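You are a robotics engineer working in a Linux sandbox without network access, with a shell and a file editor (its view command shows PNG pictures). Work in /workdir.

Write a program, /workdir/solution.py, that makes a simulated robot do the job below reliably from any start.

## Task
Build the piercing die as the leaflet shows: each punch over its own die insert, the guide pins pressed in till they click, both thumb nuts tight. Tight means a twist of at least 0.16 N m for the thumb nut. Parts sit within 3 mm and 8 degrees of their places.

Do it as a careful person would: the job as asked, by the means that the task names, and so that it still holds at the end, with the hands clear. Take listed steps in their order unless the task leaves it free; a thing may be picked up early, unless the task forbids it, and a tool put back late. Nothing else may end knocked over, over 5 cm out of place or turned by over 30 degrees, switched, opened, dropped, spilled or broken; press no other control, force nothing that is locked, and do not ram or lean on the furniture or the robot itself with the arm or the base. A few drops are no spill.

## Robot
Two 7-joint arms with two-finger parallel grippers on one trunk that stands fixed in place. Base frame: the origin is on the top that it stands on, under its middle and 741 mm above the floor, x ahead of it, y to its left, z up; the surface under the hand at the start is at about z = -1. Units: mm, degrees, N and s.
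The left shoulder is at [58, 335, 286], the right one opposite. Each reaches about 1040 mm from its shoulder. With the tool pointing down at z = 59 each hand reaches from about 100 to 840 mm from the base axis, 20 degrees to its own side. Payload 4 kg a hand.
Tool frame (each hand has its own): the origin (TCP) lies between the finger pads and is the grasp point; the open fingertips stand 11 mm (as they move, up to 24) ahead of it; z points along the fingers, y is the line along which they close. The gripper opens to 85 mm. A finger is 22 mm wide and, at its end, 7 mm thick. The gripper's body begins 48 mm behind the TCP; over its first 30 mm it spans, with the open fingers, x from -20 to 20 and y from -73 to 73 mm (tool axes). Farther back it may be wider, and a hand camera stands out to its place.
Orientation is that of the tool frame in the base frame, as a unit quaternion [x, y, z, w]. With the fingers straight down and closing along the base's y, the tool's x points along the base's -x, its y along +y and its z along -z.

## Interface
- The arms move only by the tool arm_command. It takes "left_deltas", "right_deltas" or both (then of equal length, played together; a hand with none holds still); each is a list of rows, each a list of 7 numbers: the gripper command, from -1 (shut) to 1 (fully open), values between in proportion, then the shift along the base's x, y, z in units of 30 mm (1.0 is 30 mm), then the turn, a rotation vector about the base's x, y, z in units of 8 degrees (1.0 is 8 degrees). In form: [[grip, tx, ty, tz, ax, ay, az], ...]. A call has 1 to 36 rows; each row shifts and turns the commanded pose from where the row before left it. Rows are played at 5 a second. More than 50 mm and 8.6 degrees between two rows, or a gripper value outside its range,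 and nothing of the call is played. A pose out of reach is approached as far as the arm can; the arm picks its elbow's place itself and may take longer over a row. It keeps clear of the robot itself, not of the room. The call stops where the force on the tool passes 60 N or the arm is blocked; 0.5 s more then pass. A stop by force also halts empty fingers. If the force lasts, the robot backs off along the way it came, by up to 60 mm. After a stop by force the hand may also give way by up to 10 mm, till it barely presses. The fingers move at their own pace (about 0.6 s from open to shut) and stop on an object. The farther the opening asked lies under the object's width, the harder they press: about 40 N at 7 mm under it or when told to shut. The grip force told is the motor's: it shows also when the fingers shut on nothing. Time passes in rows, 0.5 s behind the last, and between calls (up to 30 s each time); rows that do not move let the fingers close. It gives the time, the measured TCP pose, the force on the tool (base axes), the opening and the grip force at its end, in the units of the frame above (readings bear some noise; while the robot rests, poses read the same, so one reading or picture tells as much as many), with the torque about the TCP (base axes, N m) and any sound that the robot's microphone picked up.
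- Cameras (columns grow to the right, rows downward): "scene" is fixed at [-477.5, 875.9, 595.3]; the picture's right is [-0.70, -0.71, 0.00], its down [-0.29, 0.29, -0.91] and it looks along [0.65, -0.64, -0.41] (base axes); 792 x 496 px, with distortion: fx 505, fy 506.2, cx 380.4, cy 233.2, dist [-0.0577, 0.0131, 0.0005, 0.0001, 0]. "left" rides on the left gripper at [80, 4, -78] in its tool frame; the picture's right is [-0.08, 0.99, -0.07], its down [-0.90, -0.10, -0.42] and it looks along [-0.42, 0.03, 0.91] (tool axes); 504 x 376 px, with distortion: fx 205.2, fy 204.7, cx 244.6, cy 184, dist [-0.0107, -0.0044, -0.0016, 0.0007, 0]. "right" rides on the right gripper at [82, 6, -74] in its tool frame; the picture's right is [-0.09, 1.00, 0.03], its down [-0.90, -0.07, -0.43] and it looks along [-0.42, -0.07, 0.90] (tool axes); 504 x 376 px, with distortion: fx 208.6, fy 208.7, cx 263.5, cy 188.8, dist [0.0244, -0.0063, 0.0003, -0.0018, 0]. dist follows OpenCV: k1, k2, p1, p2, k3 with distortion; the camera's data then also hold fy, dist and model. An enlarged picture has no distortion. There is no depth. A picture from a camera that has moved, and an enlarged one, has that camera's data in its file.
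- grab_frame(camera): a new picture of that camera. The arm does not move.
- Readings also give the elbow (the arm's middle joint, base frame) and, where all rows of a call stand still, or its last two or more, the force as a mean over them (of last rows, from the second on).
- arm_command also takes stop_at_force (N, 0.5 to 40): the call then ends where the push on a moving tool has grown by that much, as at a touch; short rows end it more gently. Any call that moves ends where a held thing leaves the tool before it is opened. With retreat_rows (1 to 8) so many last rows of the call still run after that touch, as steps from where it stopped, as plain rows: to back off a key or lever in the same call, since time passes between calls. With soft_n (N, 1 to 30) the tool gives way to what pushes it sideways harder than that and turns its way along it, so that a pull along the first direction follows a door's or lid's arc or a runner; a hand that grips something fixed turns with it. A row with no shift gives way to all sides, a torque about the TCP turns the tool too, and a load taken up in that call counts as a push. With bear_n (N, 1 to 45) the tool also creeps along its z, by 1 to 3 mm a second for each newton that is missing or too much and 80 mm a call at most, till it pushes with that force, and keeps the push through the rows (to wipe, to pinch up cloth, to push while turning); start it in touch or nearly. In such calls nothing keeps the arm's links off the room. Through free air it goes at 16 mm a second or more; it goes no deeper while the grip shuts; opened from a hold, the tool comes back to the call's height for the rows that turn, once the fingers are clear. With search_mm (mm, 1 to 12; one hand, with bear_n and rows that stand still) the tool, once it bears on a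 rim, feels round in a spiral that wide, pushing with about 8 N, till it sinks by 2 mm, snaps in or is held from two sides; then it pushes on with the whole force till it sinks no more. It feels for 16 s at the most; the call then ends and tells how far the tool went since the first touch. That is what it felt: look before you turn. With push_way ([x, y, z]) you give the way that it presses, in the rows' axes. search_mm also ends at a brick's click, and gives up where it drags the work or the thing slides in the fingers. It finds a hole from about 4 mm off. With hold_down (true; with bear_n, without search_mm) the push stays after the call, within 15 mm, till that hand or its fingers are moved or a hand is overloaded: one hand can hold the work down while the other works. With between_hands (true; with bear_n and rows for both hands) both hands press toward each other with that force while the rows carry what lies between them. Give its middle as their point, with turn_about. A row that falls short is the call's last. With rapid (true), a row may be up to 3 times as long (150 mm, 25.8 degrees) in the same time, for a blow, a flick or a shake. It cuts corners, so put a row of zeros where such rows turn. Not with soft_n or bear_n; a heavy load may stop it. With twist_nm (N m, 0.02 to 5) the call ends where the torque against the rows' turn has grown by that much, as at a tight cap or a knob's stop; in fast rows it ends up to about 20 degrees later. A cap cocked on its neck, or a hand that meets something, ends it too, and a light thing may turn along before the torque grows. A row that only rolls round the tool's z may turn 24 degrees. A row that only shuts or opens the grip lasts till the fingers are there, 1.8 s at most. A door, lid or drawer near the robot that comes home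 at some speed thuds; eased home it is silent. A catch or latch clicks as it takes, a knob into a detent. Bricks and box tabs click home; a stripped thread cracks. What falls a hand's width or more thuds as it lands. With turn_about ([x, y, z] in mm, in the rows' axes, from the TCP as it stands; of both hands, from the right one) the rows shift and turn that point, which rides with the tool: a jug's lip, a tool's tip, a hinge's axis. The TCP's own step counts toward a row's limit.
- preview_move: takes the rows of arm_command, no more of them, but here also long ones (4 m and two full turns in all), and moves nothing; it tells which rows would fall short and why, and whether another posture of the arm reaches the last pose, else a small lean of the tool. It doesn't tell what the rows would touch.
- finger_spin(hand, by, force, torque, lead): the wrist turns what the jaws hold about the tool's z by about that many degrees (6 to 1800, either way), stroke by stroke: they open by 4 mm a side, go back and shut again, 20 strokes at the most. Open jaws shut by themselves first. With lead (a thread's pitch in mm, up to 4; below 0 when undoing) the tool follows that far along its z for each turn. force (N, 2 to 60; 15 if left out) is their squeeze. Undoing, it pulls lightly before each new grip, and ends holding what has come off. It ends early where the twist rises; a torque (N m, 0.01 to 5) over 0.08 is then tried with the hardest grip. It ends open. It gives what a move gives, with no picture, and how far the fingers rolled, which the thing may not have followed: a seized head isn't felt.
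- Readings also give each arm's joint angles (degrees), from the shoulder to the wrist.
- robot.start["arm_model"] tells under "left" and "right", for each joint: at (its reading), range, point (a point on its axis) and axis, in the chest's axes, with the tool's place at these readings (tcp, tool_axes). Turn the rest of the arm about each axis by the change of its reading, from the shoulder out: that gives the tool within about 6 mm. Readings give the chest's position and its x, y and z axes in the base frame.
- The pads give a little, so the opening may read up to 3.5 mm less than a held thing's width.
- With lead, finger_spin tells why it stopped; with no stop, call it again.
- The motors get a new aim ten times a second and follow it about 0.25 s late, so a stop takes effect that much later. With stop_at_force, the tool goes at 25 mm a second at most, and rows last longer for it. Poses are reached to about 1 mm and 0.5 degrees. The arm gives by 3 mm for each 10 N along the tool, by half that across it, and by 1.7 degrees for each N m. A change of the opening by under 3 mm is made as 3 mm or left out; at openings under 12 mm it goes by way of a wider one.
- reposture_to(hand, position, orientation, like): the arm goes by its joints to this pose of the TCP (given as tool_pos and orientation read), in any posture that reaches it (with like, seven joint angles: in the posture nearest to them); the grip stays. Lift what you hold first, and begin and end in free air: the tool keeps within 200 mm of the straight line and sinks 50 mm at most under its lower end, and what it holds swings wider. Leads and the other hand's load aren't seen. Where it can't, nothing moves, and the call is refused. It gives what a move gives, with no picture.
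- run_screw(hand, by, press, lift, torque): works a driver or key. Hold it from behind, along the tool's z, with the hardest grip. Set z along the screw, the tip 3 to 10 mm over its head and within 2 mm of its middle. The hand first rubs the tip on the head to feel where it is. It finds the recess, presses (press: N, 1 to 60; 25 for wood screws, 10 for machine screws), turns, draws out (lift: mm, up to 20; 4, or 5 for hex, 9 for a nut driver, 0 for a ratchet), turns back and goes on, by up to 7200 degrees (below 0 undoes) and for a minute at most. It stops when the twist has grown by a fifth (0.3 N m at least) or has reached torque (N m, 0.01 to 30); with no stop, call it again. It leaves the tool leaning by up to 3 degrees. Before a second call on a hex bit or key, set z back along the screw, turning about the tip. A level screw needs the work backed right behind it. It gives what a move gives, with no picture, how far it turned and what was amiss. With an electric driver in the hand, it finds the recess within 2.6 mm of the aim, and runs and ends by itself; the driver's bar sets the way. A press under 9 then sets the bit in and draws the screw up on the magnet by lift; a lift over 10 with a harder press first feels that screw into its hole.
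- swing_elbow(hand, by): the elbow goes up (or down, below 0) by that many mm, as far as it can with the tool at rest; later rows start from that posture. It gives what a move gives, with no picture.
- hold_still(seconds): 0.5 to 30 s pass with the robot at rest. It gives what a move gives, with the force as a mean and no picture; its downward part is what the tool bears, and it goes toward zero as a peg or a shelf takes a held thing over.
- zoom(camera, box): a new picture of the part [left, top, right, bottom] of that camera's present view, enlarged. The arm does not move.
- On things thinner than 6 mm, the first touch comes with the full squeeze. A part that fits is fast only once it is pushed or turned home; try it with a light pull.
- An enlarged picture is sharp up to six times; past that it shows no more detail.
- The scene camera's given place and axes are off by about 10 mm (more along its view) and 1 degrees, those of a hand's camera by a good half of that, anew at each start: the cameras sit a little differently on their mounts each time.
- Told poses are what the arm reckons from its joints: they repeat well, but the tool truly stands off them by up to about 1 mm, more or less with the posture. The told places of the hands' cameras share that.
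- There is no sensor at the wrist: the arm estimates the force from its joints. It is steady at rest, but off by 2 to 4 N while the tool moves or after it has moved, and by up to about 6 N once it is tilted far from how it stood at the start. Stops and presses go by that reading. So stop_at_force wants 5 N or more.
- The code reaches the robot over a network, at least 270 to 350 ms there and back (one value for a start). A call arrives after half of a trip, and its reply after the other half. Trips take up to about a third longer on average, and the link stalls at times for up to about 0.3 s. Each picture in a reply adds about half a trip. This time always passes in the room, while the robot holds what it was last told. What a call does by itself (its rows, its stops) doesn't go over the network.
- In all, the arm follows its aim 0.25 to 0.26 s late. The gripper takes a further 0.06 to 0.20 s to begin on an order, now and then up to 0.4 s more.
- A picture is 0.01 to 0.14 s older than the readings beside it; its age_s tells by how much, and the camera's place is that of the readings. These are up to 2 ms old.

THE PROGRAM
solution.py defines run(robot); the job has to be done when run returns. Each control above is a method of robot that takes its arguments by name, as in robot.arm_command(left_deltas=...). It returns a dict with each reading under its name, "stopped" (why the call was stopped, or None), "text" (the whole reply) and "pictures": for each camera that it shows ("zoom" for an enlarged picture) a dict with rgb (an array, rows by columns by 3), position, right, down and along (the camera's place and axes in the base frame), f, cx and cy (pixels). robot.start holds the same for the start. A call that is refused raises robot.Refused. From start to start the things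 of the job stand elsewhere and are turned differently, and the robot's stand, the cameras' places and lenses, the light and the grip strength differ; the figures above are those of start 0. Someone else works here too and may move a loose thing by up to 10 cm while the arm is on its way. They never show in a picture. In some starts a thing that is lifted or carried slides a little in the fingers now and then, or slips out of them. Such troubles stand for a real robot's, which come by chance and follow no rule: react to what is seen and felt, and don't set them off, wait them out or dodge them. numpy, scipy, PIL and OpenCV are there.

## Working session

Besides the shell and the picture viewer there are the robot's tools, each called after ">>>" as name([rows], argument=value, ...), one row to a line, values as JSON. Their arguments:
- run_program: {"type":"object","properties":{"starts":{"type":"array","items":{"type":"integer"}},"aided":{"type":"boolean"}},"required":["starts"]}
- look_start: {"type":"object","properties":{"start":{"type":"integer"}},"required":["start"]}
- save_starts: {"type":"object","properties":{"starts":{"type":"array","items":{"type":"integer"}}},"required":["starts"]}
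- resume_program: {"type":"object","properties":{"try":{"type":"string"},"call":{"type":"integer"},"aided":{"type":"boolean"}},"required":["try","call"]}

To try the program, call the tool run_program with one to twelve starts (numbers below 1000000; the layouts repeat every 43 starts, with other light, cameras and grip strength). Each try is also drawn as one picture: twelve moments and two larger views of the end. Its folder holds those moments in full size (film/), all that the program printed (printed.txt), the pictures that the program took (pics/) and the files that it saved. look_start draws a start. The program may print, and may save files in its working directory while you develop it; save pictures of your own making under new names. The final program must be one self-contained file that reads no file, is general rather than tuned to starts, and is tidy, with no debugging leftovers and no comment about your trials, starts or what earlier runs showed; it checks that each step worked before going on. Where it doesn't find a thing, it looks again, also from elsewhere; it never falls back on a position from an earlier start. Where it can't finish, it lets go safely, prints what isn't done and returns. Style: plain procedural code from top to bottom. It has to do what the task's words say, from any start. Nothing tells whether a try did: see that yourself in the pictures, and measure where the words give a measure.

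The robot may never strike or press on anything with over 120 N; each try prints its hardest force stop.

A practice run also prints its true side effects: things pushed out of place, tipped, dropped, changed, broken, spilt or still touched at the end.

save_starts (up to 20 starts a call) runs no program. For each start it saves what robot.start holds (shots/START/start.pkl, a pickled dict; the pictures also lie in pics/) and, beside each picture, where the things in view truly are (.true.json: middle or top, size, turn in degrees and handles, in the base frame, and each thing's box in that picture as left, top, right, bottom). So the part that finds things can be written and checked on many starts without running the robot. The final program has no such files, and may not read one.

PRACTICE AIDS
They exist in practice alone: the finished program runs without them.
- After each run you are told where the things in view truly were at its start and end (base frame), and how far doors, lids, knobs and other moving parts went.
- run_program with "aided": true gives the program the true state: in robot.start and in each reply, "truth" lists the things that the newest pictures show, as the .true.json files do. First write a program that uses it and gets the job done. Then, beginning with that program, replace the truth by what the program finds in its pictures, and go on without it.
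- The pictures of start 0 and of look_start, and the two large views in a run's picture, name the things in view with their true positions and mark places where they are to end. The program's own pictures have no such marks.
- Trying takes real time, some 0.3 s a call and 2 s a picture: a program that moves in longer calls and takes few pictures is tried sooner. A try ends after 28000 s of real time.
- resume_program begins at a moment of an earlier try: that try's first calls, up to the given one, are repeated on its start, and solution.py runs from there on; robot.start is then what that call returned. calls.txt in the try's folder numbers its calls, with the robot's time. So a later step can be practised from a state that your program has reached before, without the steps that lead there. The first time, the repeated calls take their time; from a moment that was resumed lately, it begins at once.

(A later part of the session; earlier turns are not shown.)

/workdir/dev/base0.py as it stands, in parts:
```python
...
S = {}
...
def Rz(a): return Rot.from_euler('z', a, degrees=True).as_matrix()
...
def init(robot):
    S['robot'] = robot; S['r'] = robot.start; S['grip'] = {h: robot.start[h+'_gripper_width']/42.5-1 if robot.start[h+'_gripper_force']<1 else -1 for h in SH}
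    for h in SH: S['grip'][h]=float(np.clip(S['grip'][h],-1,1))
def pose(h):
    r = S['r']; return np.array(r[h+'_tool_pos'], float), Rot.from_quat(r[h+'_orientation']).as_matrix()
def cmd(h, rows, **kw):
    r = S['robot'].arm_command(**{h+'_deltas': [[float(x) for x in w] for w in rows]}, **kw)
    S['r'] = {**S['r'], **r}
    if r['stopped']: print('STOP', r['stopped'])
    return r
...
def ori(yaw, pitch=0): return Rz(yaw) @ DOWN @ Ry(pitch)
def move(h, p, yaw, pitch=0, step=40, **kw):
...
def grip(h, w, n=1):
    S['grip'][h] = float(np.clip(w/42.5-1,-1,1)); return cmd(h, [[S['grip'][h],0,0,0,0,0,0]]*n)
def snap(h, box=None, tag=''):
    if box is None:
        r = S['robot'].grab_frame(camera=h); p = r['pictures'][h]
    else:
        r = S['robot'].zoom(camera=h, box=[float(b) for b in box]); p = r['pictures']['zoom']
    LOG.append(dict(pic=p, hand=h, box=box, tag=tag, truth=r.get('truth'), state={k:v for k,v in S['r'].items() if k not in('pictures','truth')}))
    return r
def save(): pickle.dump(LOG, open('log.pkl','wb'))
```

View /tmp/m.png

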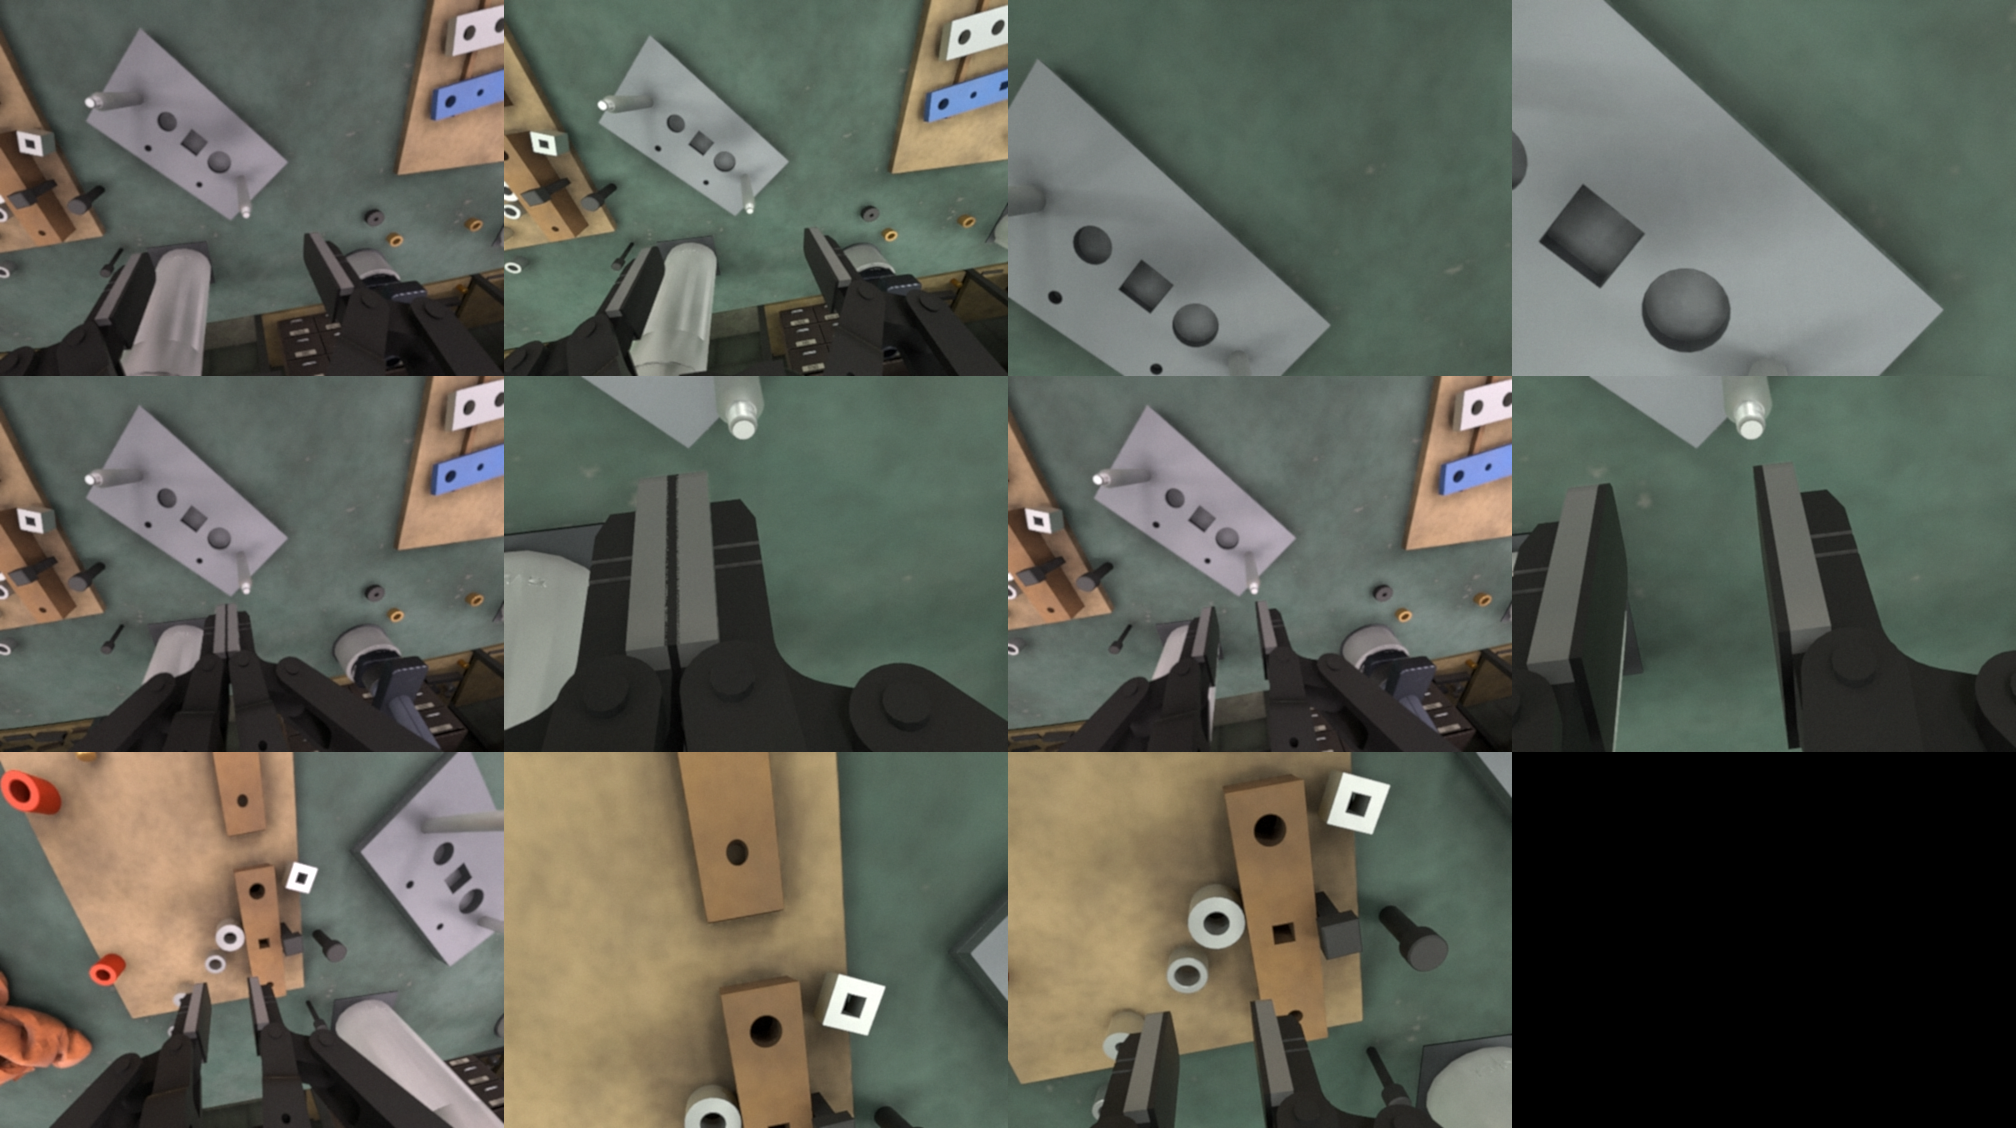

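```bash
cd /workdir; cat dev/base0.py > solution.py; cat >> solution.py <<'EOF'
def proj(p, X):
    d=np.atleast_2d(X)-p['position']; z=d@p['along']
    return np.c_[d@p['right']/z*p['f']+p['cx'], d@p['down']/z*p['f']+p['cy']]
def run(robot):
    init(robot)
    tr={t['name']:t for t in robot.start['truth']}
    sh=tr['die shoe']; c=np.array(sh['centre']); c[2]-=55; Rs=Rz(sh['yaw'])
    def settle(h): cmd(h,[[S['grip'][h],0,0,0,0,0,0]]*3)
    def zoom_at(h,p,X,rad,tag):
        u=proj(p,X)[0]; r=max(rad*p['f']/((X-p['position'])@p['along']),31.5)
        return snap(h,[u[0]-r,u[1]-r,u[0]+r,u[1]+r],tag)
    for h,o in (('left','right'),('right','left')):
        move(o,[350,500 if o=='left' else -500,330],180+(20 if o=='left' else -20))
        for k,(yaw,pitch,back,z) in enumerate([(180,0,0,190),(90,0,0,190),(270,0,0,190),(135,0,40,260),(225,20,-60,200),(180,-20,110,150),(180,20,-60,300)]):
            R=ori(yaw); p=c+R[:,0]*back+[0,0,z]
            move(h,p,yaw,pitch); settle(h)
            r=snap(h,[20,0,484,346],f'{h}{k}w'); full=snap(h,None,f'{h}{k}f')['pictures'][h]
            zoom_at(h,full,c+[0,0,30],75,f'{h}{k}m')
            for sx in (-1,1):
                try: zoom_at(h,full,c+Rs@[sx*76,0,100],20,f'{h}{k}p')
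                except robot.Refused as e: print(e)
        for w in (85,60,38,24,14,0):
            grip(h,w,2); snap(h,[100,170,400,376],f'{h}grip{w}')
            sc=robot.start['pictures']['scene']; X=pose(h)[0]+[0,0,80]; 
        grip(h,85)
    h='right'
    move(h,[350,-300,200],180)
    for d in [0,0,0,.3,.3,.3,.3,-.3,-.3,-.3,-.3,1,1,-1,-1,5,0,-5,0]:
        r=cmd(h,[[1,d/30,d/30,d/30,0,0,0]]); print(d,r['right_tool_pos'],r['right_orientation'],r['right_ft_force'],r['t'])
    save()
EOF
```

```text
(no output)
```

>>> run_program(starts=[9,16,43], aided=true)

```text
start 9: the program ran to its end; ended at 147 s after 146 calls; force stops 1, the hardest at 66 N; side effects: none; picture: runs/004_start9/film.png
truly, at the start (base frame, mm): die shoe middle [377.0, 58.0, 46.0], turned 0.0 degrees; small round die insert middle [326.0, 365.0, 14.0], turned 43.0 degrees; small round piercing punch middle [251.0, 380.0, 29.0], turned -166.0 degrees; square die insert middle [303.0, 433.0, 14.0], turned 140.0 degrees; square piercing punch middle [383.0, 308.0, 29.0], turned 136.0 degrees; large round die insert middle [405.0, 183.0, 2.0], turned 71.0 degrees; large round piercing punch middle [317.0, 192.0, 17.0], turned 140.0 degrees; pillar spacer middle [228.0, 446.0, -1.0], turned -117.0 degrees; urethane spring middle [451.0, 293.0, 15.0], turned 1.0 degrees; pillar spacer middle [176.0, 270.0, -1.0], turned 7.0 degrees; urethane spring middle [356.0, 422.0, 15.0], turned -128.0 degrees; pillar collar middle [211.0, -218.0, -3.0], turned 71.0 degrees; stripper plate middle [428.0, -364.0, 15.0], turned -97.0 degrees; punch holder plate middle [335.0, -360.0, 16.0], turned 82.0 degrees; backing plate middle [260.0, -391.0, 15.0], turned -91.0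 degrees; guide pin middle [433.0, 424.0, 10.0], turned -106.0 degrees
truly, at the end (base frame, mm): die shoe middle [377.0, 58.0, 46.0], turned 0.0 degrees; square die insert middle [303.0, 433.0, 14.0], turned 140.0 degrees; large round die insert middle [405.0, 183.0, 2.0], turned 71.0 degrees; large round piercing punch middle [317.0, 192.0, 17.0], turned 140.0 degrees; pillar spacer middle [228.0, 446.0, -1.0], turned -117.0 degrees; pillar collar middle [76.0, -209.0, -3.0], turned 71.0 degrees; pillar spacer middle [176.0, 270.0, -1.0], turned 7.0 degrees; urethane spring middle [356.0, 422.0, 15.0], turned -128.0 degrees; pillar collar middle [211.0, -218.0, -3.0], turned 71.0 degrees; stripper plate middle [428.0, -364.0, 15.0], turned -97.0 degrees; punch holder plate middle [335.0, -360.0, 16.0], turned 82.0 degrees; backing plate middle [260.0, -391.0, 15.0], turned -91.0 degrees; thumb nut middle [154.0, -365.0, 10.0], turned -150.0 degrees; thumb nut middle [181.0, -281.0, 10.0], turned -117.0 degrees; die plates board middle [318.0, -371.0, 1.0], turned -92.0 degrees; die parts board middle [402.0, 338.0, 12.0], turned -100.0 degrees
STOP stopped in row 7 (left hand): the arm was blocked (hand on the other arm); the commanded pose is now the measured one
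STOP stopped in row 6 (left hand): the force on the tool passed its limit at 66 N (the readings are from after the stop) (hand on the other arm); the commanded pose is now the measured one
0 [335.4, -290.2, 206.0] [0.999, 0.03, 0.02, -0.003] [0.8, 0.3, -0.4] 127.1
0 [335.4, -290.2, 205.9] [0.999, 0.03, 0.02, -0.003] [0.8, 0.2, -0.2] 128.3
0 [335.4, -290.2, 205.9] [0.999, 0.03, 0.02, -0.003] [1.0, 0.0, -0.5] 129.3
0.3 [335.4, -290.2, 205.9] [0.999, 0.03, 0.02, -0.003] [0.9, 0.1, -0.5] 130.4
0.3 [336.2, -289.4, 205.9] [0.999, 0.03, 0.02, -0.003] [0.6, 0.1, -0.4] 131.5
0.3 [336.3, -289.5, 206.7] [0.999, 0.03, 0.02, -0.003] [1.8, 0.3, -1.3] 132.7
0.3 [337.0, -288.6, 206.9] [0.999, 0.03, 0.02, -0.003] [1.1, -0.9, -2.0] 133.8
-0.3 [336.9, -288.6, 206.8] [0.999, 0.03, 0.02, -0.003] [1.3, -0.7, -2.1] 134.8
-0.3 [336.2, -289.3, 206.7] [0.999, 0.03, 0.02, -0.003] [-0.3, -1.6, -1.5] 135.9
-0.3 [336.1, -289.1, 205.5] [0.999, 0.03, 0.02, -0.003] [-0.3, -2.0, -0.2] 137.0
-0.3 [335.4, -289.9, 205.7] [0.999, 0.03, 0.02, -0.003] [0.0, -0.7, -1.1] 138.1
1 [336.4, -288.9, 206.7] [0.999, 0.03, 0.02, -0.003] [1.0, -1.3, 0.1] 139.2
1 [337.1, -288.3, 207.6] [0.999, 0.03, 0.02, -0.003] [0.0, -0.3, 0.2] 140.2
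-1 [336.6, -288.8, 206.4] [0.999, 0.03, 0.02, -0.003] [0.1, -0.2, 0.0] 141.3
-1 [335.9, -289.6, 205.5] [0.999, 0.03, 0.02, -0.003] [0.2, -0.1, 0.3] 142.3
5 [340.8, -284.7, 210.8] [0.999, 0.03, 0.019, -0.003] [1.4, 0.2, -0.7] 143.4
0 [341.0, -284.8, 210.9] [0.999, 0.03, 0.02, -0.003] [1.3, 0.3, -1.0] 144.5
-5 [335.4, -289.5, 205.2] [0.999, 0.03, 0.02, -0.003] [0.8, -0.7, -0.6] 145.6
0 [335.5, -289.4, 205.4] [0.999, 0.03, 0.02, -0.003] [0.8, -0.7, -0.8] 146.7

start 16: the program ran to its end; ended at 166 s after 146 calls; force stops 0; side effects: none; picture: runs/004_start16/film.png
truly, at the start (base frame, mm): die shoe middle [322.0, 67.0, 46.0], turned -140.0 degrees; small round die insert middle [219.0, 397.0, 2.0], turned 31.0 degrees; small round piercing punch middle [393.0, 308.0, 29.0], turned -70.0 degrees; square die insert middle [343.0, 395.0, 14.0], turned -122.0 degrees; square piercing punch middle [313.0, 525.0, 29.0], turned 177.0 degrees; large round die insert middle [411.0, 383.0, 14.0], turned 147.0 degrees; large round piercing punch middle [396.0, 345.0, 29.0], turned 5.0 degrees; pillar spacer middle [466.0, 310.0, 11.0], turned 160.0 degrees; urethane spring middle [287.0, 309.0, 15.0], turned -17.0 degrees; pillar collar middle [172.0, -309.0, 9.0], turned -28.0 degrees; pillar spacer middle [215.0, 314.0, -1.0], turned 144.0 degrees; urethane spring middle [577.0, 481.0, 15.0], turned 172.0 degrees; pillar collar middle [115.0, -132.0, -3.0], turned -57.0 degrees; stripper plate middle [249.0, -265.0, 15.0], turned 91.0 degrees; punch holder plate middle [410.0, -300.0, 16.0], turned 83.0 degrees; backing plate middle [352.0, -251.0, 15.0], turned 86.0 degrees
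truly, at the end (base frame, mm): die shoe middle [322.0, 67.0, 46.0], turned -140.0 degrees; small round die insert middle [219.0, 397.0, 2.0], turned 31.0 degrees; small round piercing punch middle [393.0, 308.0, 29.0], turned -70.0 degrees; square die insert middle [343.0, 395.0, 14.0], turned -122.0 degrees; square piercing punch middle [313.0, 525.0, 29.0], turned 177.0 degrees; large round die insert middle [411.0, 383.0, 14.0], turned 147.0 degrees; large round piercing punch middle [396.0, 345.0, 29.0], turned 5.0 degrees; pillar spacer middle [466.0, 310.0, 11.0], turned 160.0 degrees; urethane spring middle [287.0, 309.0, 15.0], turned -17.0 degrees; pillar collar middle [172.0, -309.0, 9.0], turned -28.0 degrees; pillar spacer middle [215.0, 314.0, -1.0], turned 144.0 degrees; urethane spring middle [577.0, 481.0, 15.0], turned 172.0 degrees; pillar collar middle [115.0, -132.0, -3.0], turned -57.0 degrees; stripper plate middle [249.0, -265.0, 15.0], turned 91.0 degrees; punch holder plate middle [410.0, -300.0, 16.0], turned 83.0 degrees; backing plate middle [352.0, -251.0, 15.0], turned 86.0 degrees
0 [349.2, -299.2, 200.4] [1.0, 0.0, -0.002, 0.002] [-1.1, -0.6, -1.4] 147.5
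0 [349.2, -299.2, 200.5] [1.0, 0.0, -0.002, 0.002] [-1.1, -0.6, -1.4] 148.5
0 [349.2, -299.2, 200.5] [1.0, 0.0, -0.002, 0.002] [-1.2, -0.6, -1.4] 149.6
0.3 [350.6, -299.2, 200.4] [1.0, 0.0, -0.002, 0.002] [-1.5, -0.5, -1.5] 150.6
0.3 [350.5, -299.2, 200.3] [1.0, 0.0, -0.002, 0.002] [-1.5, -0.6, -1.5] 151.6
0.3 [350.2, -299.0, 201.5] [1.0, 0.0, -0.001, 0.002] [-1.1, -1.1, -1.8] 152.7
0.3 [351.0, -297.8, 201.5] [1.0, 0.0, -0.002, 0.002] [-1.7, -1.7, -1.9] 153.7
-0.3 [351.0, -297.9, 201.5] [1.0, 0.0, -0.002, 0.002] [-1.7, -1.7, -1.9] 154.7
-0.3 [350.4, -299.3, 201.3] [1.0, 0.0, -0.002, 0.002] [-1.0, -1.7, -1.7] 155.7
-0.3 [350.5, -299.0, 200.5] [1.0, 0.0, -0.002, 0.002] [-0.9, -2.8, -0.4] 156.8
-0.3 [350.5, -299.0, 200.6] [1.0, 0.0, -0.002, 0.002] [-0.9, -2.8, -0.4] 157.8
1 [350.2, -299.1, 201.5] [1.0, 0.0, -0.002, 0.002] [0.1, -1.6, -0.7] 158.8
1 [351.5, -297.2, 202.4] [1.0, 0.0, -0.002, 0.002] [0.1, -2.2, -0.9] 159.8
-1 [351.0, -298.4, 201.5] [1.0, 0.0, -0.002, 0.002] [-0.1, -1.4, 0.7] 160.9
-1 [350.1, -299.6, 200.4] [1.0, 0.0, -0.002, 0.002] [1.2, -1.6, -0.1] 162.0
5 [354.5, -294.5, 204.8] [1.0, 0.0, -0.002, 0.002] [-0.2, -2.9, -0.9] 163.1
0 [354.4, -294.4, 205.0] [1.0, 0.0, -0.002, 0.002] [0.0, -3.0, -0.9] 164.1
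-5 [349.7, -298.9, 200.3] [1.0, 0.0, -0.001, 0.002] [-0.2, -0.7, 0.2] 165.1
0 [349.8, -298.8, 200.4] [1.0, 0.0, -0.002, 0.002] [-0.1, -0.6, 0.2] 166.2

start 43: the program ran to its end; ended at 174 s after 146 calls; force stops 0; side effects: none; picture: runs/004_start43/film.png
truly, at the start (base frame, mm): die shoe middle [287.0, 269.0, 54.0], turned -136.0 degrees; small round die insert middle [178.0, 593.0, 22.0], turned -71.0 degrees; small round piercing punch middle [117.0, 425.0, 25.0], turned -39.0 degrees; square die insert middle [307.0, 451.0, 22.0], turned -19.0 degrees; square piercing punch middle [250.0, 468.0, 37.0], turned -82.0 degrees; large round die insert middle [252.0, 527.0, 22.0], turned 126.0 degrees; large round piercing punch middle [229.0, 418.0, 25.0], turned 126.0 degrees; pillar spacer middle [106.0, 621.0, 7.0], turned -87.0 degrees; urethane spring middle [227.0, 667.0, 23.0], turned -71.0 degrees; pillar collar middle [74.0, -52.0, 5.0], turned 81.0 degrees; pillar spacer middle [218.0, 548.0, 19.0], turned -80.0 degrees; urethane spring middle [394.0, 669.0, 23.0], turned 13.0 degrees; stripper plate middle [325.0, -131.0, 23.0], turned -78.0 degrees; punch holder plate middle [395.0, -128.0, 24.0], turned 100.0 degrees; backing plate middle [485.0, -119.0, 23.0], turned 76.0 degrees; guide pin middle [462.0, 504.0, 18.0], turned -132.0 degrees
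truly, at the end (base frame, mm): die shoe middle [287.0, 269.0, 54.0], turned -136.0 degrees; small round die insert middle [178.0, 593.0, 22.0], turned -71.0 degrees; small round piercing punch middle [117.0, 425.0, 25.0], turned -39.0 degrees; square die insert middle [307.0, 451.0, 22.0], turned -19.0 degrees; square piercing punch middle [250.0, 468.0, 37.0], turned -82.0 degrees; large round die insert middle [252.0, 527.0, 22.0], turned 126.0 degrees; large round piercing punch middle [229.0, 418.0, 25.0], turned 126.0 degrees; pillar spacer middle [106.0, 621.0, 7.0], turned -87.0 degrees; urethane spring middle [227.0, 667.0, 23.0], turned -71.0 degrees; pillar collar middle [74.0, -52.0, 5.0], turned 81.0 degrees; pillar spacer middle [218.0, 548.0, 19.0], turned -80.0 degrees; urethane spring middle [394.0, 669.0, 23.0], turned 13.0 degrees; pillar collar middle [85.0, -203.0, 5.0], turned 13.0 degrees; stripper plate middle [325.0, -131.0, 23.0], turned -78.0 degrees; punch holder plate middle [395.0, -128.0, 24.0], turned 100.0 degrees; backing plate middle [485.0, -119.0, 23.0], turned 76.0 degrees
0 [350.0, -299.7, 199.7] [1.0, 0.0, 0.002, 0.001] [-1.1, -0.3, 0.5] 154.4
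0 [350.0, -299.7, 199.7] [1.0, 0.0, 0.002, 0.001] [-1.2, -0.4, 0.6] 155.5
0 [350.0, -299.7, 199.7] [1.0, 0.0, 0.002, 0.001] [-1.1, -0.1, 0.5] 156.5
0.3 [350.0, -299.7, 199.7] [1.0, 0.0, 0.002, 0.001] [-1.1, -0.2, 0.6] 157.6
0.3 [351.3, -299.3, 200.5] [1.0, 0.0, 0.002, 0.001] [-0.8, -0.2, -0.5] 158.6
0.3 [351.2, -299.3, 200.4] [1.0, 0.0, 0.002, 0.001] [-0.8, -0.1, -0.3] 159.7
0.3 [351.7, -297.8, 200.6] [1.0, 0.0, 0.002, 0.001] [-0.5, -0.4, -0.3] 160.8
-0.3 [350.8, -298.3, 200.5] [1.0, 0.0, 0.002, 0.001] [-0.4, 0.6, 0.0] 161.9
-0.3 [351.1, -299.3, 200.6] [1.0, 0.0, 0.002, 0.001] [0.3, 0.3, 0.0] 163.0
-0.3 [351.0, -299.3, 200.5] [1.0, 0.0, 0.002, 0.001] [0.4, 0.2, 0.1] 164.0
-0.3 [350.0, -299.4, 199.4] [1.0, 0.0, 0.002, 0.001] [0.5, 0.7, -0.2] 165.1
1 [351.3, -298.2, 201.0] [1.0, 0.0, 0.002, 0.001] [0.7, -0.4, 0.0] 166.2
1 [352.0, -297.4, 201.8] [1.0, 0.0, 0.002, 0.001] [0.8, 0.0, 0.0] 167.3
-1 [351.2, -298.6, 200.7] [1.0, 0.0, 0.002, 0.001] [0.4, 0.1, -0.5] 168.4
-1 [350.1, -299.3, 199.6] [1.0, 0.0, 0.002, 0.001] [0.8, 0.6, -0.2] 169.4
5 [354.9, -294.3, 205.0] [1.0, 0.0, 0.002, 0.001] [0.6, 0.9, 0.2] 170.5
0 [354.9, -294.4, 204.8] [1.0, 0.0, 0.002, 0.001] [0.4, 1.0, 0.2] 171.5
-5 [350.0, -299.7, 200.1] [1.0, 0.0, 0.002, 0.001] [0.2, 1.5, 1.0] 172.6
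0 [350.0, -299.6, 200.3] [1.0, 0.0, 0.002, 0.001] [0.0, 1.5, 1.0] 173.7
```

```bash
cd /workdir; ls runs; tail -n 30 runs/*start9/printed.txt runs/*start16/printed.txt; ls -la --time-style=full-iso runs/*/log.pkl; df -h .
```

```text
002_start0
003_start0
004_start16
004_start43
004_start9
==> runs/004_start9/printed.txt <==
STOP stopped in row 7 (left hand): the arm was blocked (hand on the other arm); the commanded pose is now the measured one
STOP stopped in row 6 (left hand): the force on the tool passed its limit at 66 N (the readings are from after the stop) (hand on the other arm); the commanded pose is now the measured one
0 [335.4, -290.2, 206.0] [0.999, 0.03, 0.02, -0.003] [0.8, 0.3, -0.4] 127.1
0 [335.4, -290.2, 205.9] [0.999, 0.03, 0.02, -0.003] [0.8, 0.2, -0.2] 128.3
0 [335.4, -290.2, 205.9] [0.999, 0.03, 0.02, -0.003] [1.0, 0.0, -0.5] 129.3
0.3 [335.4, -290.2, 205.9] [0.999, 0.03, 0.02, -0.003] [0.9, 0.1, -0.5] 130.4
0.3 [336.2, -289.4, 205.9] [0.999, 0.03, 0.02, -0.003] [0.6, 0.1, -0.4] 131.5
0.3 [336.3, -289.5, 206.7] [0.999, 0.03, 0.02, -0.003] [1.8, 0.3, -1.3] 132.7
0.3 [337.0, -288.6, 206.9] [0.999, 0.03, 0.02, -0.003] [1.1, -0.9, -2.0] 133.8
-0.3 [336.9, -288.6, 206.8] [0.999, 0.03, 0.02, -0.003] [1.3, -0.7, -2.1] 134.8
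-0.3 [336.2, -289.3, 206.7] [0.999, 0.03, 0.02, -0.003] [-0.3, -1.6, -1.5] 135.9
-0.3 [336.1, -289.1, 205.5] [0.999, 0.03, 0.02, -0.003] [-0.3, -2.0, -0.2] 137.0
-0.3 [335.4, -289.9, 205.7] [0.999, 0.03, 0.02, -0.003] [0.0, -0.7, -1.1] 138.1
1 [336.4, -288.9, 206.7] [0.999, 0.03, 0.02, -0.003] [1.0, -1.3, 0.1] 139.2
1 [337.1, -288.3, 207.6] [0.999, 0.03, 0.02, -0.003] [0.0, -0.3, 0.2] 140.2
-1 [336.6, -288.8, 206.4] [0.999, 0.03, 0.02, -0.003] [0.1, -0.2, 0.0] 141.3
-1 [335.9, -289.6, 205.5] [0.999, 0.03, 0.02, -0.003] [0.2, -0.1, 0.3] 142.3
5 [340.8, -284.7, 210.8] [0.999, 0.03, 0.019, -0.003] [1.4, 0.2, -0.7] 143.4
0 [341.0, -284.8, 210.9] [0.999, 0.03, 0.02, -0.003] [1.3, 0.3, -1.0] 144.5
-5 [335.4, -289.5, 205.2] [0.999, 0.03, 0.02, -0.003] [0.8, -0.7, -0.6] 145.6
0 [335.5, -289.4, 205.4] [0.999, 0.03, 0.02, -0.003] [0.8, -0.7, -0.8] 146.7

==> runs/004_start16/printed.txt <==
0 [349.2, -299.2, 200.4] [1.0, 0.0, -0.002, 0.002] [-1.1, -0.6, -1.4] 147.5
0 [349.2, -299.2, 200.5] [1.0, 0.0, -0.002, 0.002] [-1.1, -0.6, -1.4] 148.5
0 [349.2, -299.2, 200.5] [1.0, 0.0, -0.002, 0.002] [-1.2, -0.6, -1.4] 149.6
0.3 [350.6, -299.2, 200.4] [1.0, 0.0, -0.002, 0.002] [-1.5, -0.5, -1.5] 150.6
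0.3 [350.5, -299.2, 200.3] [1.0, 0.0, -0.002, 0.002] [-1.5, -0.6, -1.5] 151.6
0.3 [350.2, -299.0, 201.5] [1.0, 0.0, -0.001, 0.002] [-1.1, -1.1, -1.8] 152.7
0.3 [351.0, -297.8, 201.5] [1.0, 0.0, -0.002, 0.002] [-1.7, -1.7, -1.9] 153.7
-0.3 [351.0, -297.9, 201.5] [1.0, 0.0, -0.002, 0.002] [-1.7, -1.7, -1.9] 154.7
-0.3 [350.4, -299.3, 201.3] [1.0, 0.0, -0.002, 0.002] [-1.0, -1.7, -1.7] 155.7
-0.3 [350.5, -299.0, 200.5] [1.0, 0.0, -0.002, 0.002] [-0.9, -2.8, -0.4] 156.8
-0.3 [350.5, -299.0, 200.6] [1.0, 0.0, -0.002, 0.002] [-0.9, -2.8, -0.4] 157.8
1 [350.2, -299.1, 201.5] [1.0, 0.0, -0.002, 0.002] [0.1, -1.6, -0.7] 158.8
1 [351.5, -297.2, 202.4] [1.0, 0.0, -0.002, 0.002] [0.1, -2.2, -0.9] 159.8
-1 [351.0, -298.4, 201.5] [1.0, 0.0, -0.002, 0.002] [-0.1, -1.4, 0.7] 160.9
-1 [350.1, -299.6, 200.4] [1.0, 0.0, -0.002, 0.002] [1.2, -1.6, -0.1] 162.0
5 [354.5, -294.5, 204.8] [1.0, 0.0, -0.002, 0.002] [-0.2, -2.9, -0.9] 163.1
0 [354.4, -294.4, 205.0] [1.0, 0.0, -0.002, 0.002] [0.0, -3.0, -0.9] 164.1
-5 [349.7, -298.9, 200.3] [1.0, 0.0, -0.001, 0.002] [-0.2, -0.7, 0.2] 165.1
0 [349.8, -298.8, 200.4] [1.0, 0.0, -0.002, 0.002] [-0.1, -0.6, 0.2] 166.2
-rw-r--r-- 1 agent agent  6294433 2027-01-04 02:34:43.272449669 +0000 runs/003_start0/log.pkl
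-rw-r--r-- 1 agent agent 46909462 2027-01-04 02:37:52.396457645 +0000 runs/004_start16/log.pkl
-rw-r--r-- 1 agent agent 46909616 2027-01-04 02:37:57.472457860 +0000 runs/004_start43/log.pkl
-rw-r--r-- 1 agent agent 46912497 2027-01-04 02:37:48.036457462 +0000 runs/004_start9/log.pkl
Filesystem      Size  Used Avail Use% Mounted on
/dev/vda        252G  1.7G   80G   3% /
```

```bash
cd /workdir; cat > dev/mont.py <<'EOF'
import numpy as np, cv2
from PIL import Image
def mont(ims, path='/tmp/m.png', cols=4, scale=1.0, labels=None):
    ims=[np.ascontiguousarray(i) if i.ndim==3 else np.dstack([i]*3) for i in ims]
    if scale!=1: ims=[cv2.resize(i,None,fx=scale,fy=scale,interpolation=cv2.INTER_AREA if scale<1 else cv2.INTER_CUBIC) for i in ims]
    h=max(i.shape[0] for i in ims); w=max(i.shape[1] for i in ims)
    cols=min(cols,len(ims)); rows=(len(ims)+cols-1)//cols
    W=np.zeros((rows*h,cols*w,3),np.uint8)
    for k,i in enumerate(ims):
        i=i.copy()
        if labels: cv2.putText(i,str(labels[k]),(3,13),0,0.45,(255,255,0),1,cv2.LINE_AA)
        W[k//cols*h:k//cols*h+i.shape[0],k%cols*w:k%cols*w+i.shape[1]]=i
    Image.fromarray(W).save(path)
EOF
cd dev; python3 - <<'EOF'
import pickle
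from mont import *
ims=[];lab=[]
for s in (9,16):
    L=pickle.load(open(f'../runs/004_start{s}/log.pkl','rb'))
    for t in ['right1w','right1m','right1p','right5p','rightgrip85','rightgrip24']:
        e=[e for e in L if e['tag']==t][0]; ims.append(e['pic']['rgb']); lab.append(t)
mont(ims,labels=lab,cols=3)
for e in L:
    for t in e['truth']:
        if 'board' in t['name'] or 'leaf' in t['name'] or 'rack' in t['name']: print(t)
    
print(set(t['name'] for e in L for t in e['truth']))
EOF
```

```text
{'square piercing punch', 'small round piercing punch', 'large round piercing punch', 'die shoe', 'punch holder plate', 'stripper plate', 'large round die insert', 'square die insert', 'pillar spacer', 'urethane spring', 'backing plate', 'pillar collar', 'small round die insert'}
```

View /tmp/m.png

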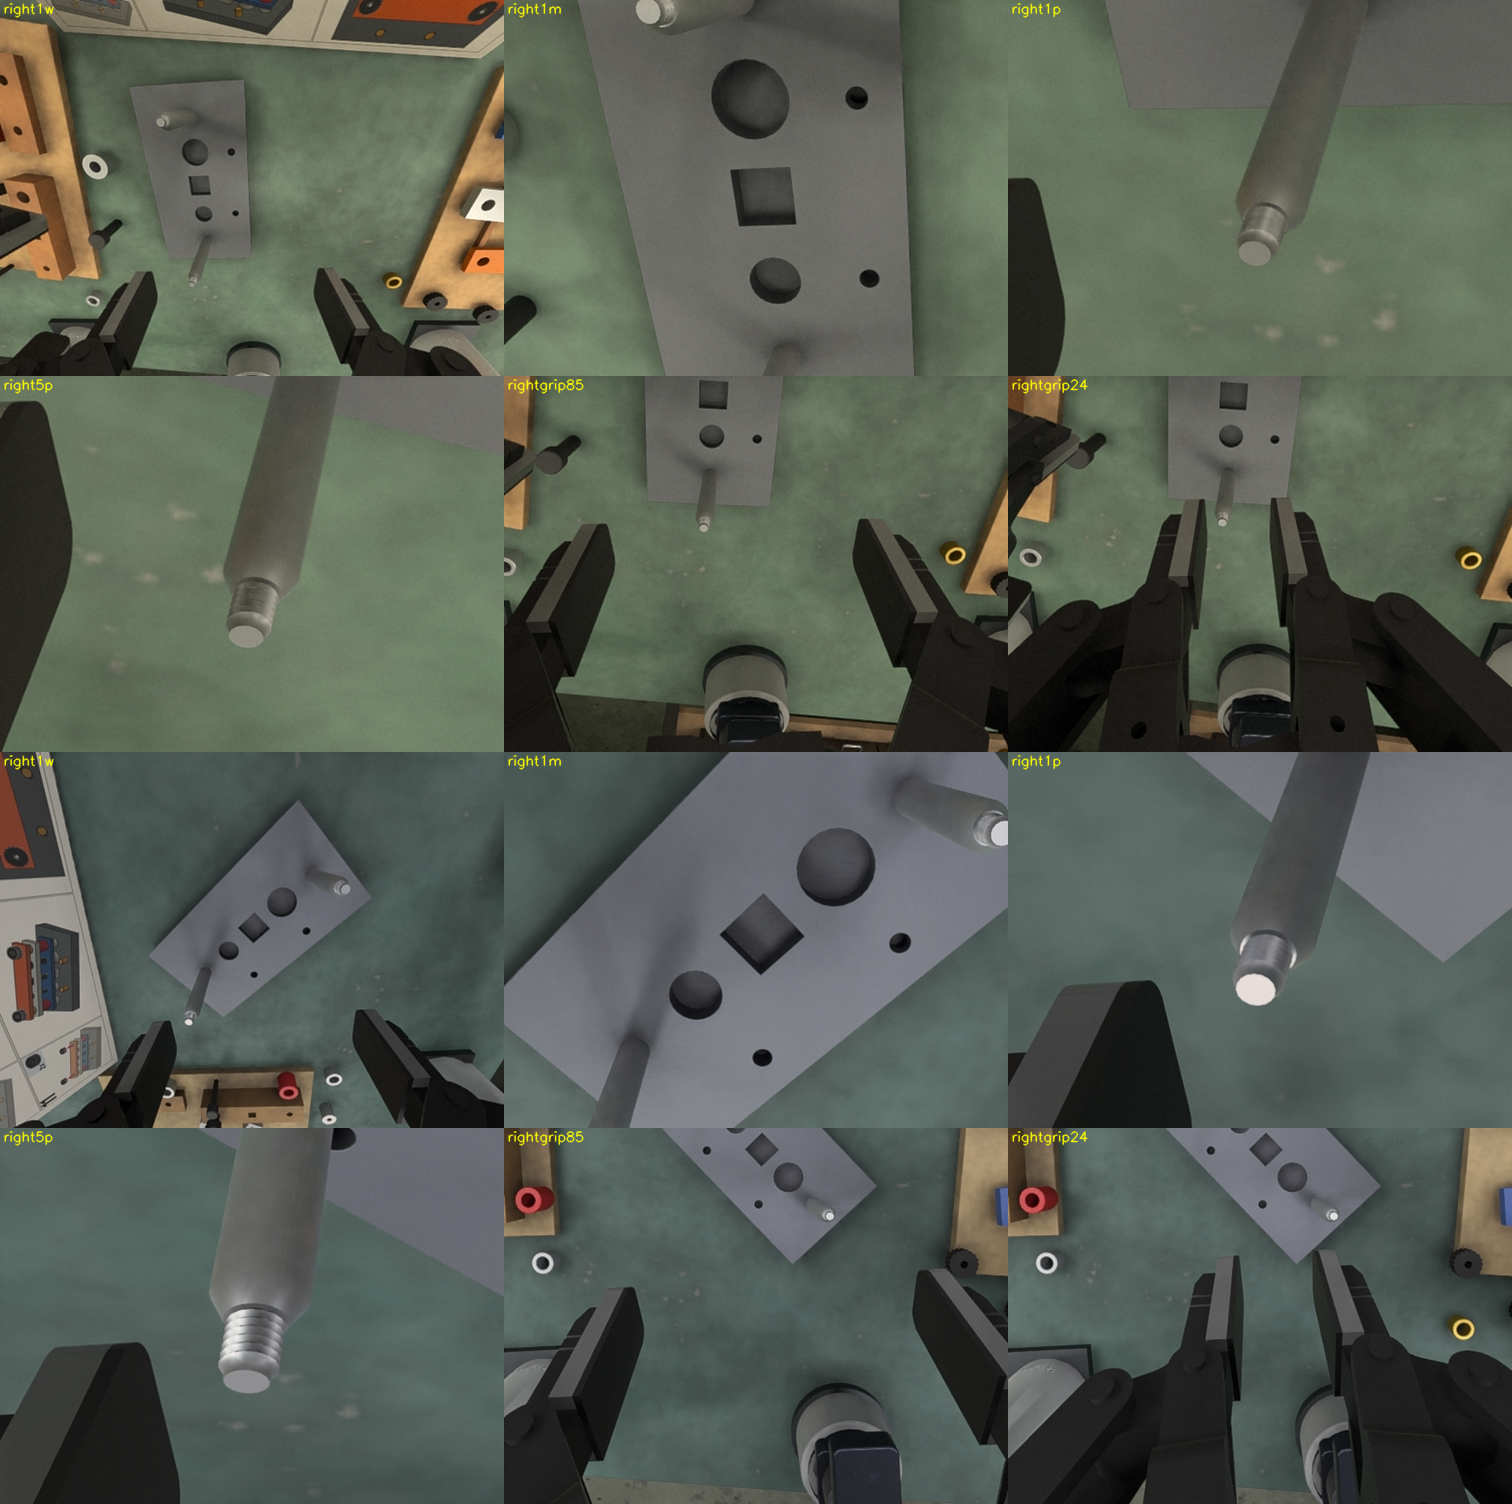

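```bash
cd /workdir/dev; cat > v0.py <<'EOF'
import numpy as np, cv2, pickle
from scipy.spatial.transform import Rotation as Rot
from scipy.optimize import least_squares
from mont import mont
def Rz(a): return Rot.from_euler('z', a, degrees=True).as_matrix()
def cam(p, corr=np.zeros(6)):
    R=np.array([p['right'],p['down'],p['along']]); U,_,V=np.linalg.svd(R); R=U@V
    C=p['position']+R.T@corr[:3]
    R=Rot.from_rotvec(corr[3:6],degrees=True).as_matrix()@R
    k=corr[6:9] if len(corr)>6 else (0,0,0)
    return dict(C=C,R=R,f=p['f']*(1+k[0]/100),c=np.array([p['cx']+k[1],p['cy']+k[2]]),rgb=p['rgb'])
def proj(v,X):
    d=(np.atleast_2d(X)-v['C'])@v['R'].T
    return d[:,:2]/d[:,2:]*v['f']+v['c']
def rect(v,o,R,w,h,s):
    xs,ys=np.meshgrid(np.arange(-w,w,1/s),-np.arange(-h,h,1/s))
    X=o+xs.reshape(-1,1)*R[:,0]+ys.reshape(-1,1)*R[:,1]
    u=proj(v,X).astype(np.float32).reshape(*xs.shape,2)
    return cv2.remap(v['rgb'],u,None,cv2.INTER_LINEAR)
def search(v,X,T,rng,sig=0.7):
    img=cv2.GaussianBlur(v['rgb'].astype(np.float32),(0,0),sig)
    u=proj(v,X); t=proj(v,X+0.01*T)-u; t/=np.linalg.norm(t,axis=1)[:,None]+1e-12; n=np.c_[t[:,1],-t[:,0]]
    s=np.arange(-rng-1,rng+1.01,0.5)
    prof=0
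    for k in (-1,0,1):
        q=(u[:,None]+k*t[:,None]+s[None,:,None]*n[:,None]).astype(np.float32)
        prof=prof+cv2.remap(img,q,None,cv2.INTER_CUBIC,borderMode=cv2.BORDER_REPLICATE)/3
    g=np.linalg.norm(prof[:,2:]-prof[:,:-2],axis=2); ss=s[1:-1]
    pk=(g[:,1:-1]>=g[:,2:])&(g[:,1:-1]>g[:,:-2])
    sc=np.where(pk,np.minimum(g[:,1:-1],25)*np.exp(-(ss[1:-1]/rng)**2),0)
    i=sc.argmax(1)+1; r=np.arange(len(u))
    a,b,c=g[r,i-1],g[r,i],g[r,i+1]
    off=ss[i]+0.25*(a-c)/np.minimum(a-2*b+c,-1e-6)
    H,W=img.shape[:2]
    ok=(sc.max(1)>0)&(b>5)&(u[:,0]>3)&(u[:,0]<W-4)&(u[:,1]>3)&(u[:,1]<H-4)
    return u+off[:,None]*n,n,ok
def circ(x,y,z,r,n=40):
    a=np.arange(n)*2*np.pi/n
    return np.c_[x+r*np.cos(a),y+r*np.sin(a),z+0*a],np.c_[-np.sin(a),np.cos(a),0*a]
def line(a,b,n=10):
    a=np.array(a,float);b=np.array(b,float);t=np.linspace(.08,.92,n)[:,None]
    return a+t*(b-a),np.tile((b-a)/np.linalg.norm(b-a),(n,1))
def cat(L): return np.vstack([l[0] for l in L]),np.vstack([l[1] for l in L])
def box(x,y,z,a,b,n=10):
    c=[(x-a,y-b,z),(x+a,y-b,z),(x+a,y+b,z),(x-a,y+b,z)]
    return cat([line(c[i],c[(i+1)%4],n) for i in range(4)])
def draw(im,u,col=(0,255,0)):
    im=im.copy()
    for p in u:
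        if np.all(np.abs(p)<5000): cv2.circle(im,tuple(np.int32(p*16)),12,col,-1,cv2.LINE_AA,4)
    return im
EOF
python3 - <<'EOF'
from v0 import *
ims=[]
for s in (9,16,43):
    L=pickle.load(open(f'../runs/004_start{s}/log.pkl','rb'))
    for t in ['right0w','right1w']:
        e=[e for e in L if e['tag']==t][0]; sh=[t for t in e['truth'] if t['name']=='die shoe'][0]
        o=np.array(sh['centre'])+[0,0,-55+24]
        im=rect(cam(e['pic']),o,Rz(sh['yaw']),130,80,3)
        for x in range(0,780,30): cv2.line(im,(x,235),(x,245),(255,255,0))
        for y in range(0,480,30): cv2.line(im,(385,y),(395,y),(255,255,0))
        ims.append(im)
mont(ims,cols=2)
EOF
```

```text
(no output)
```

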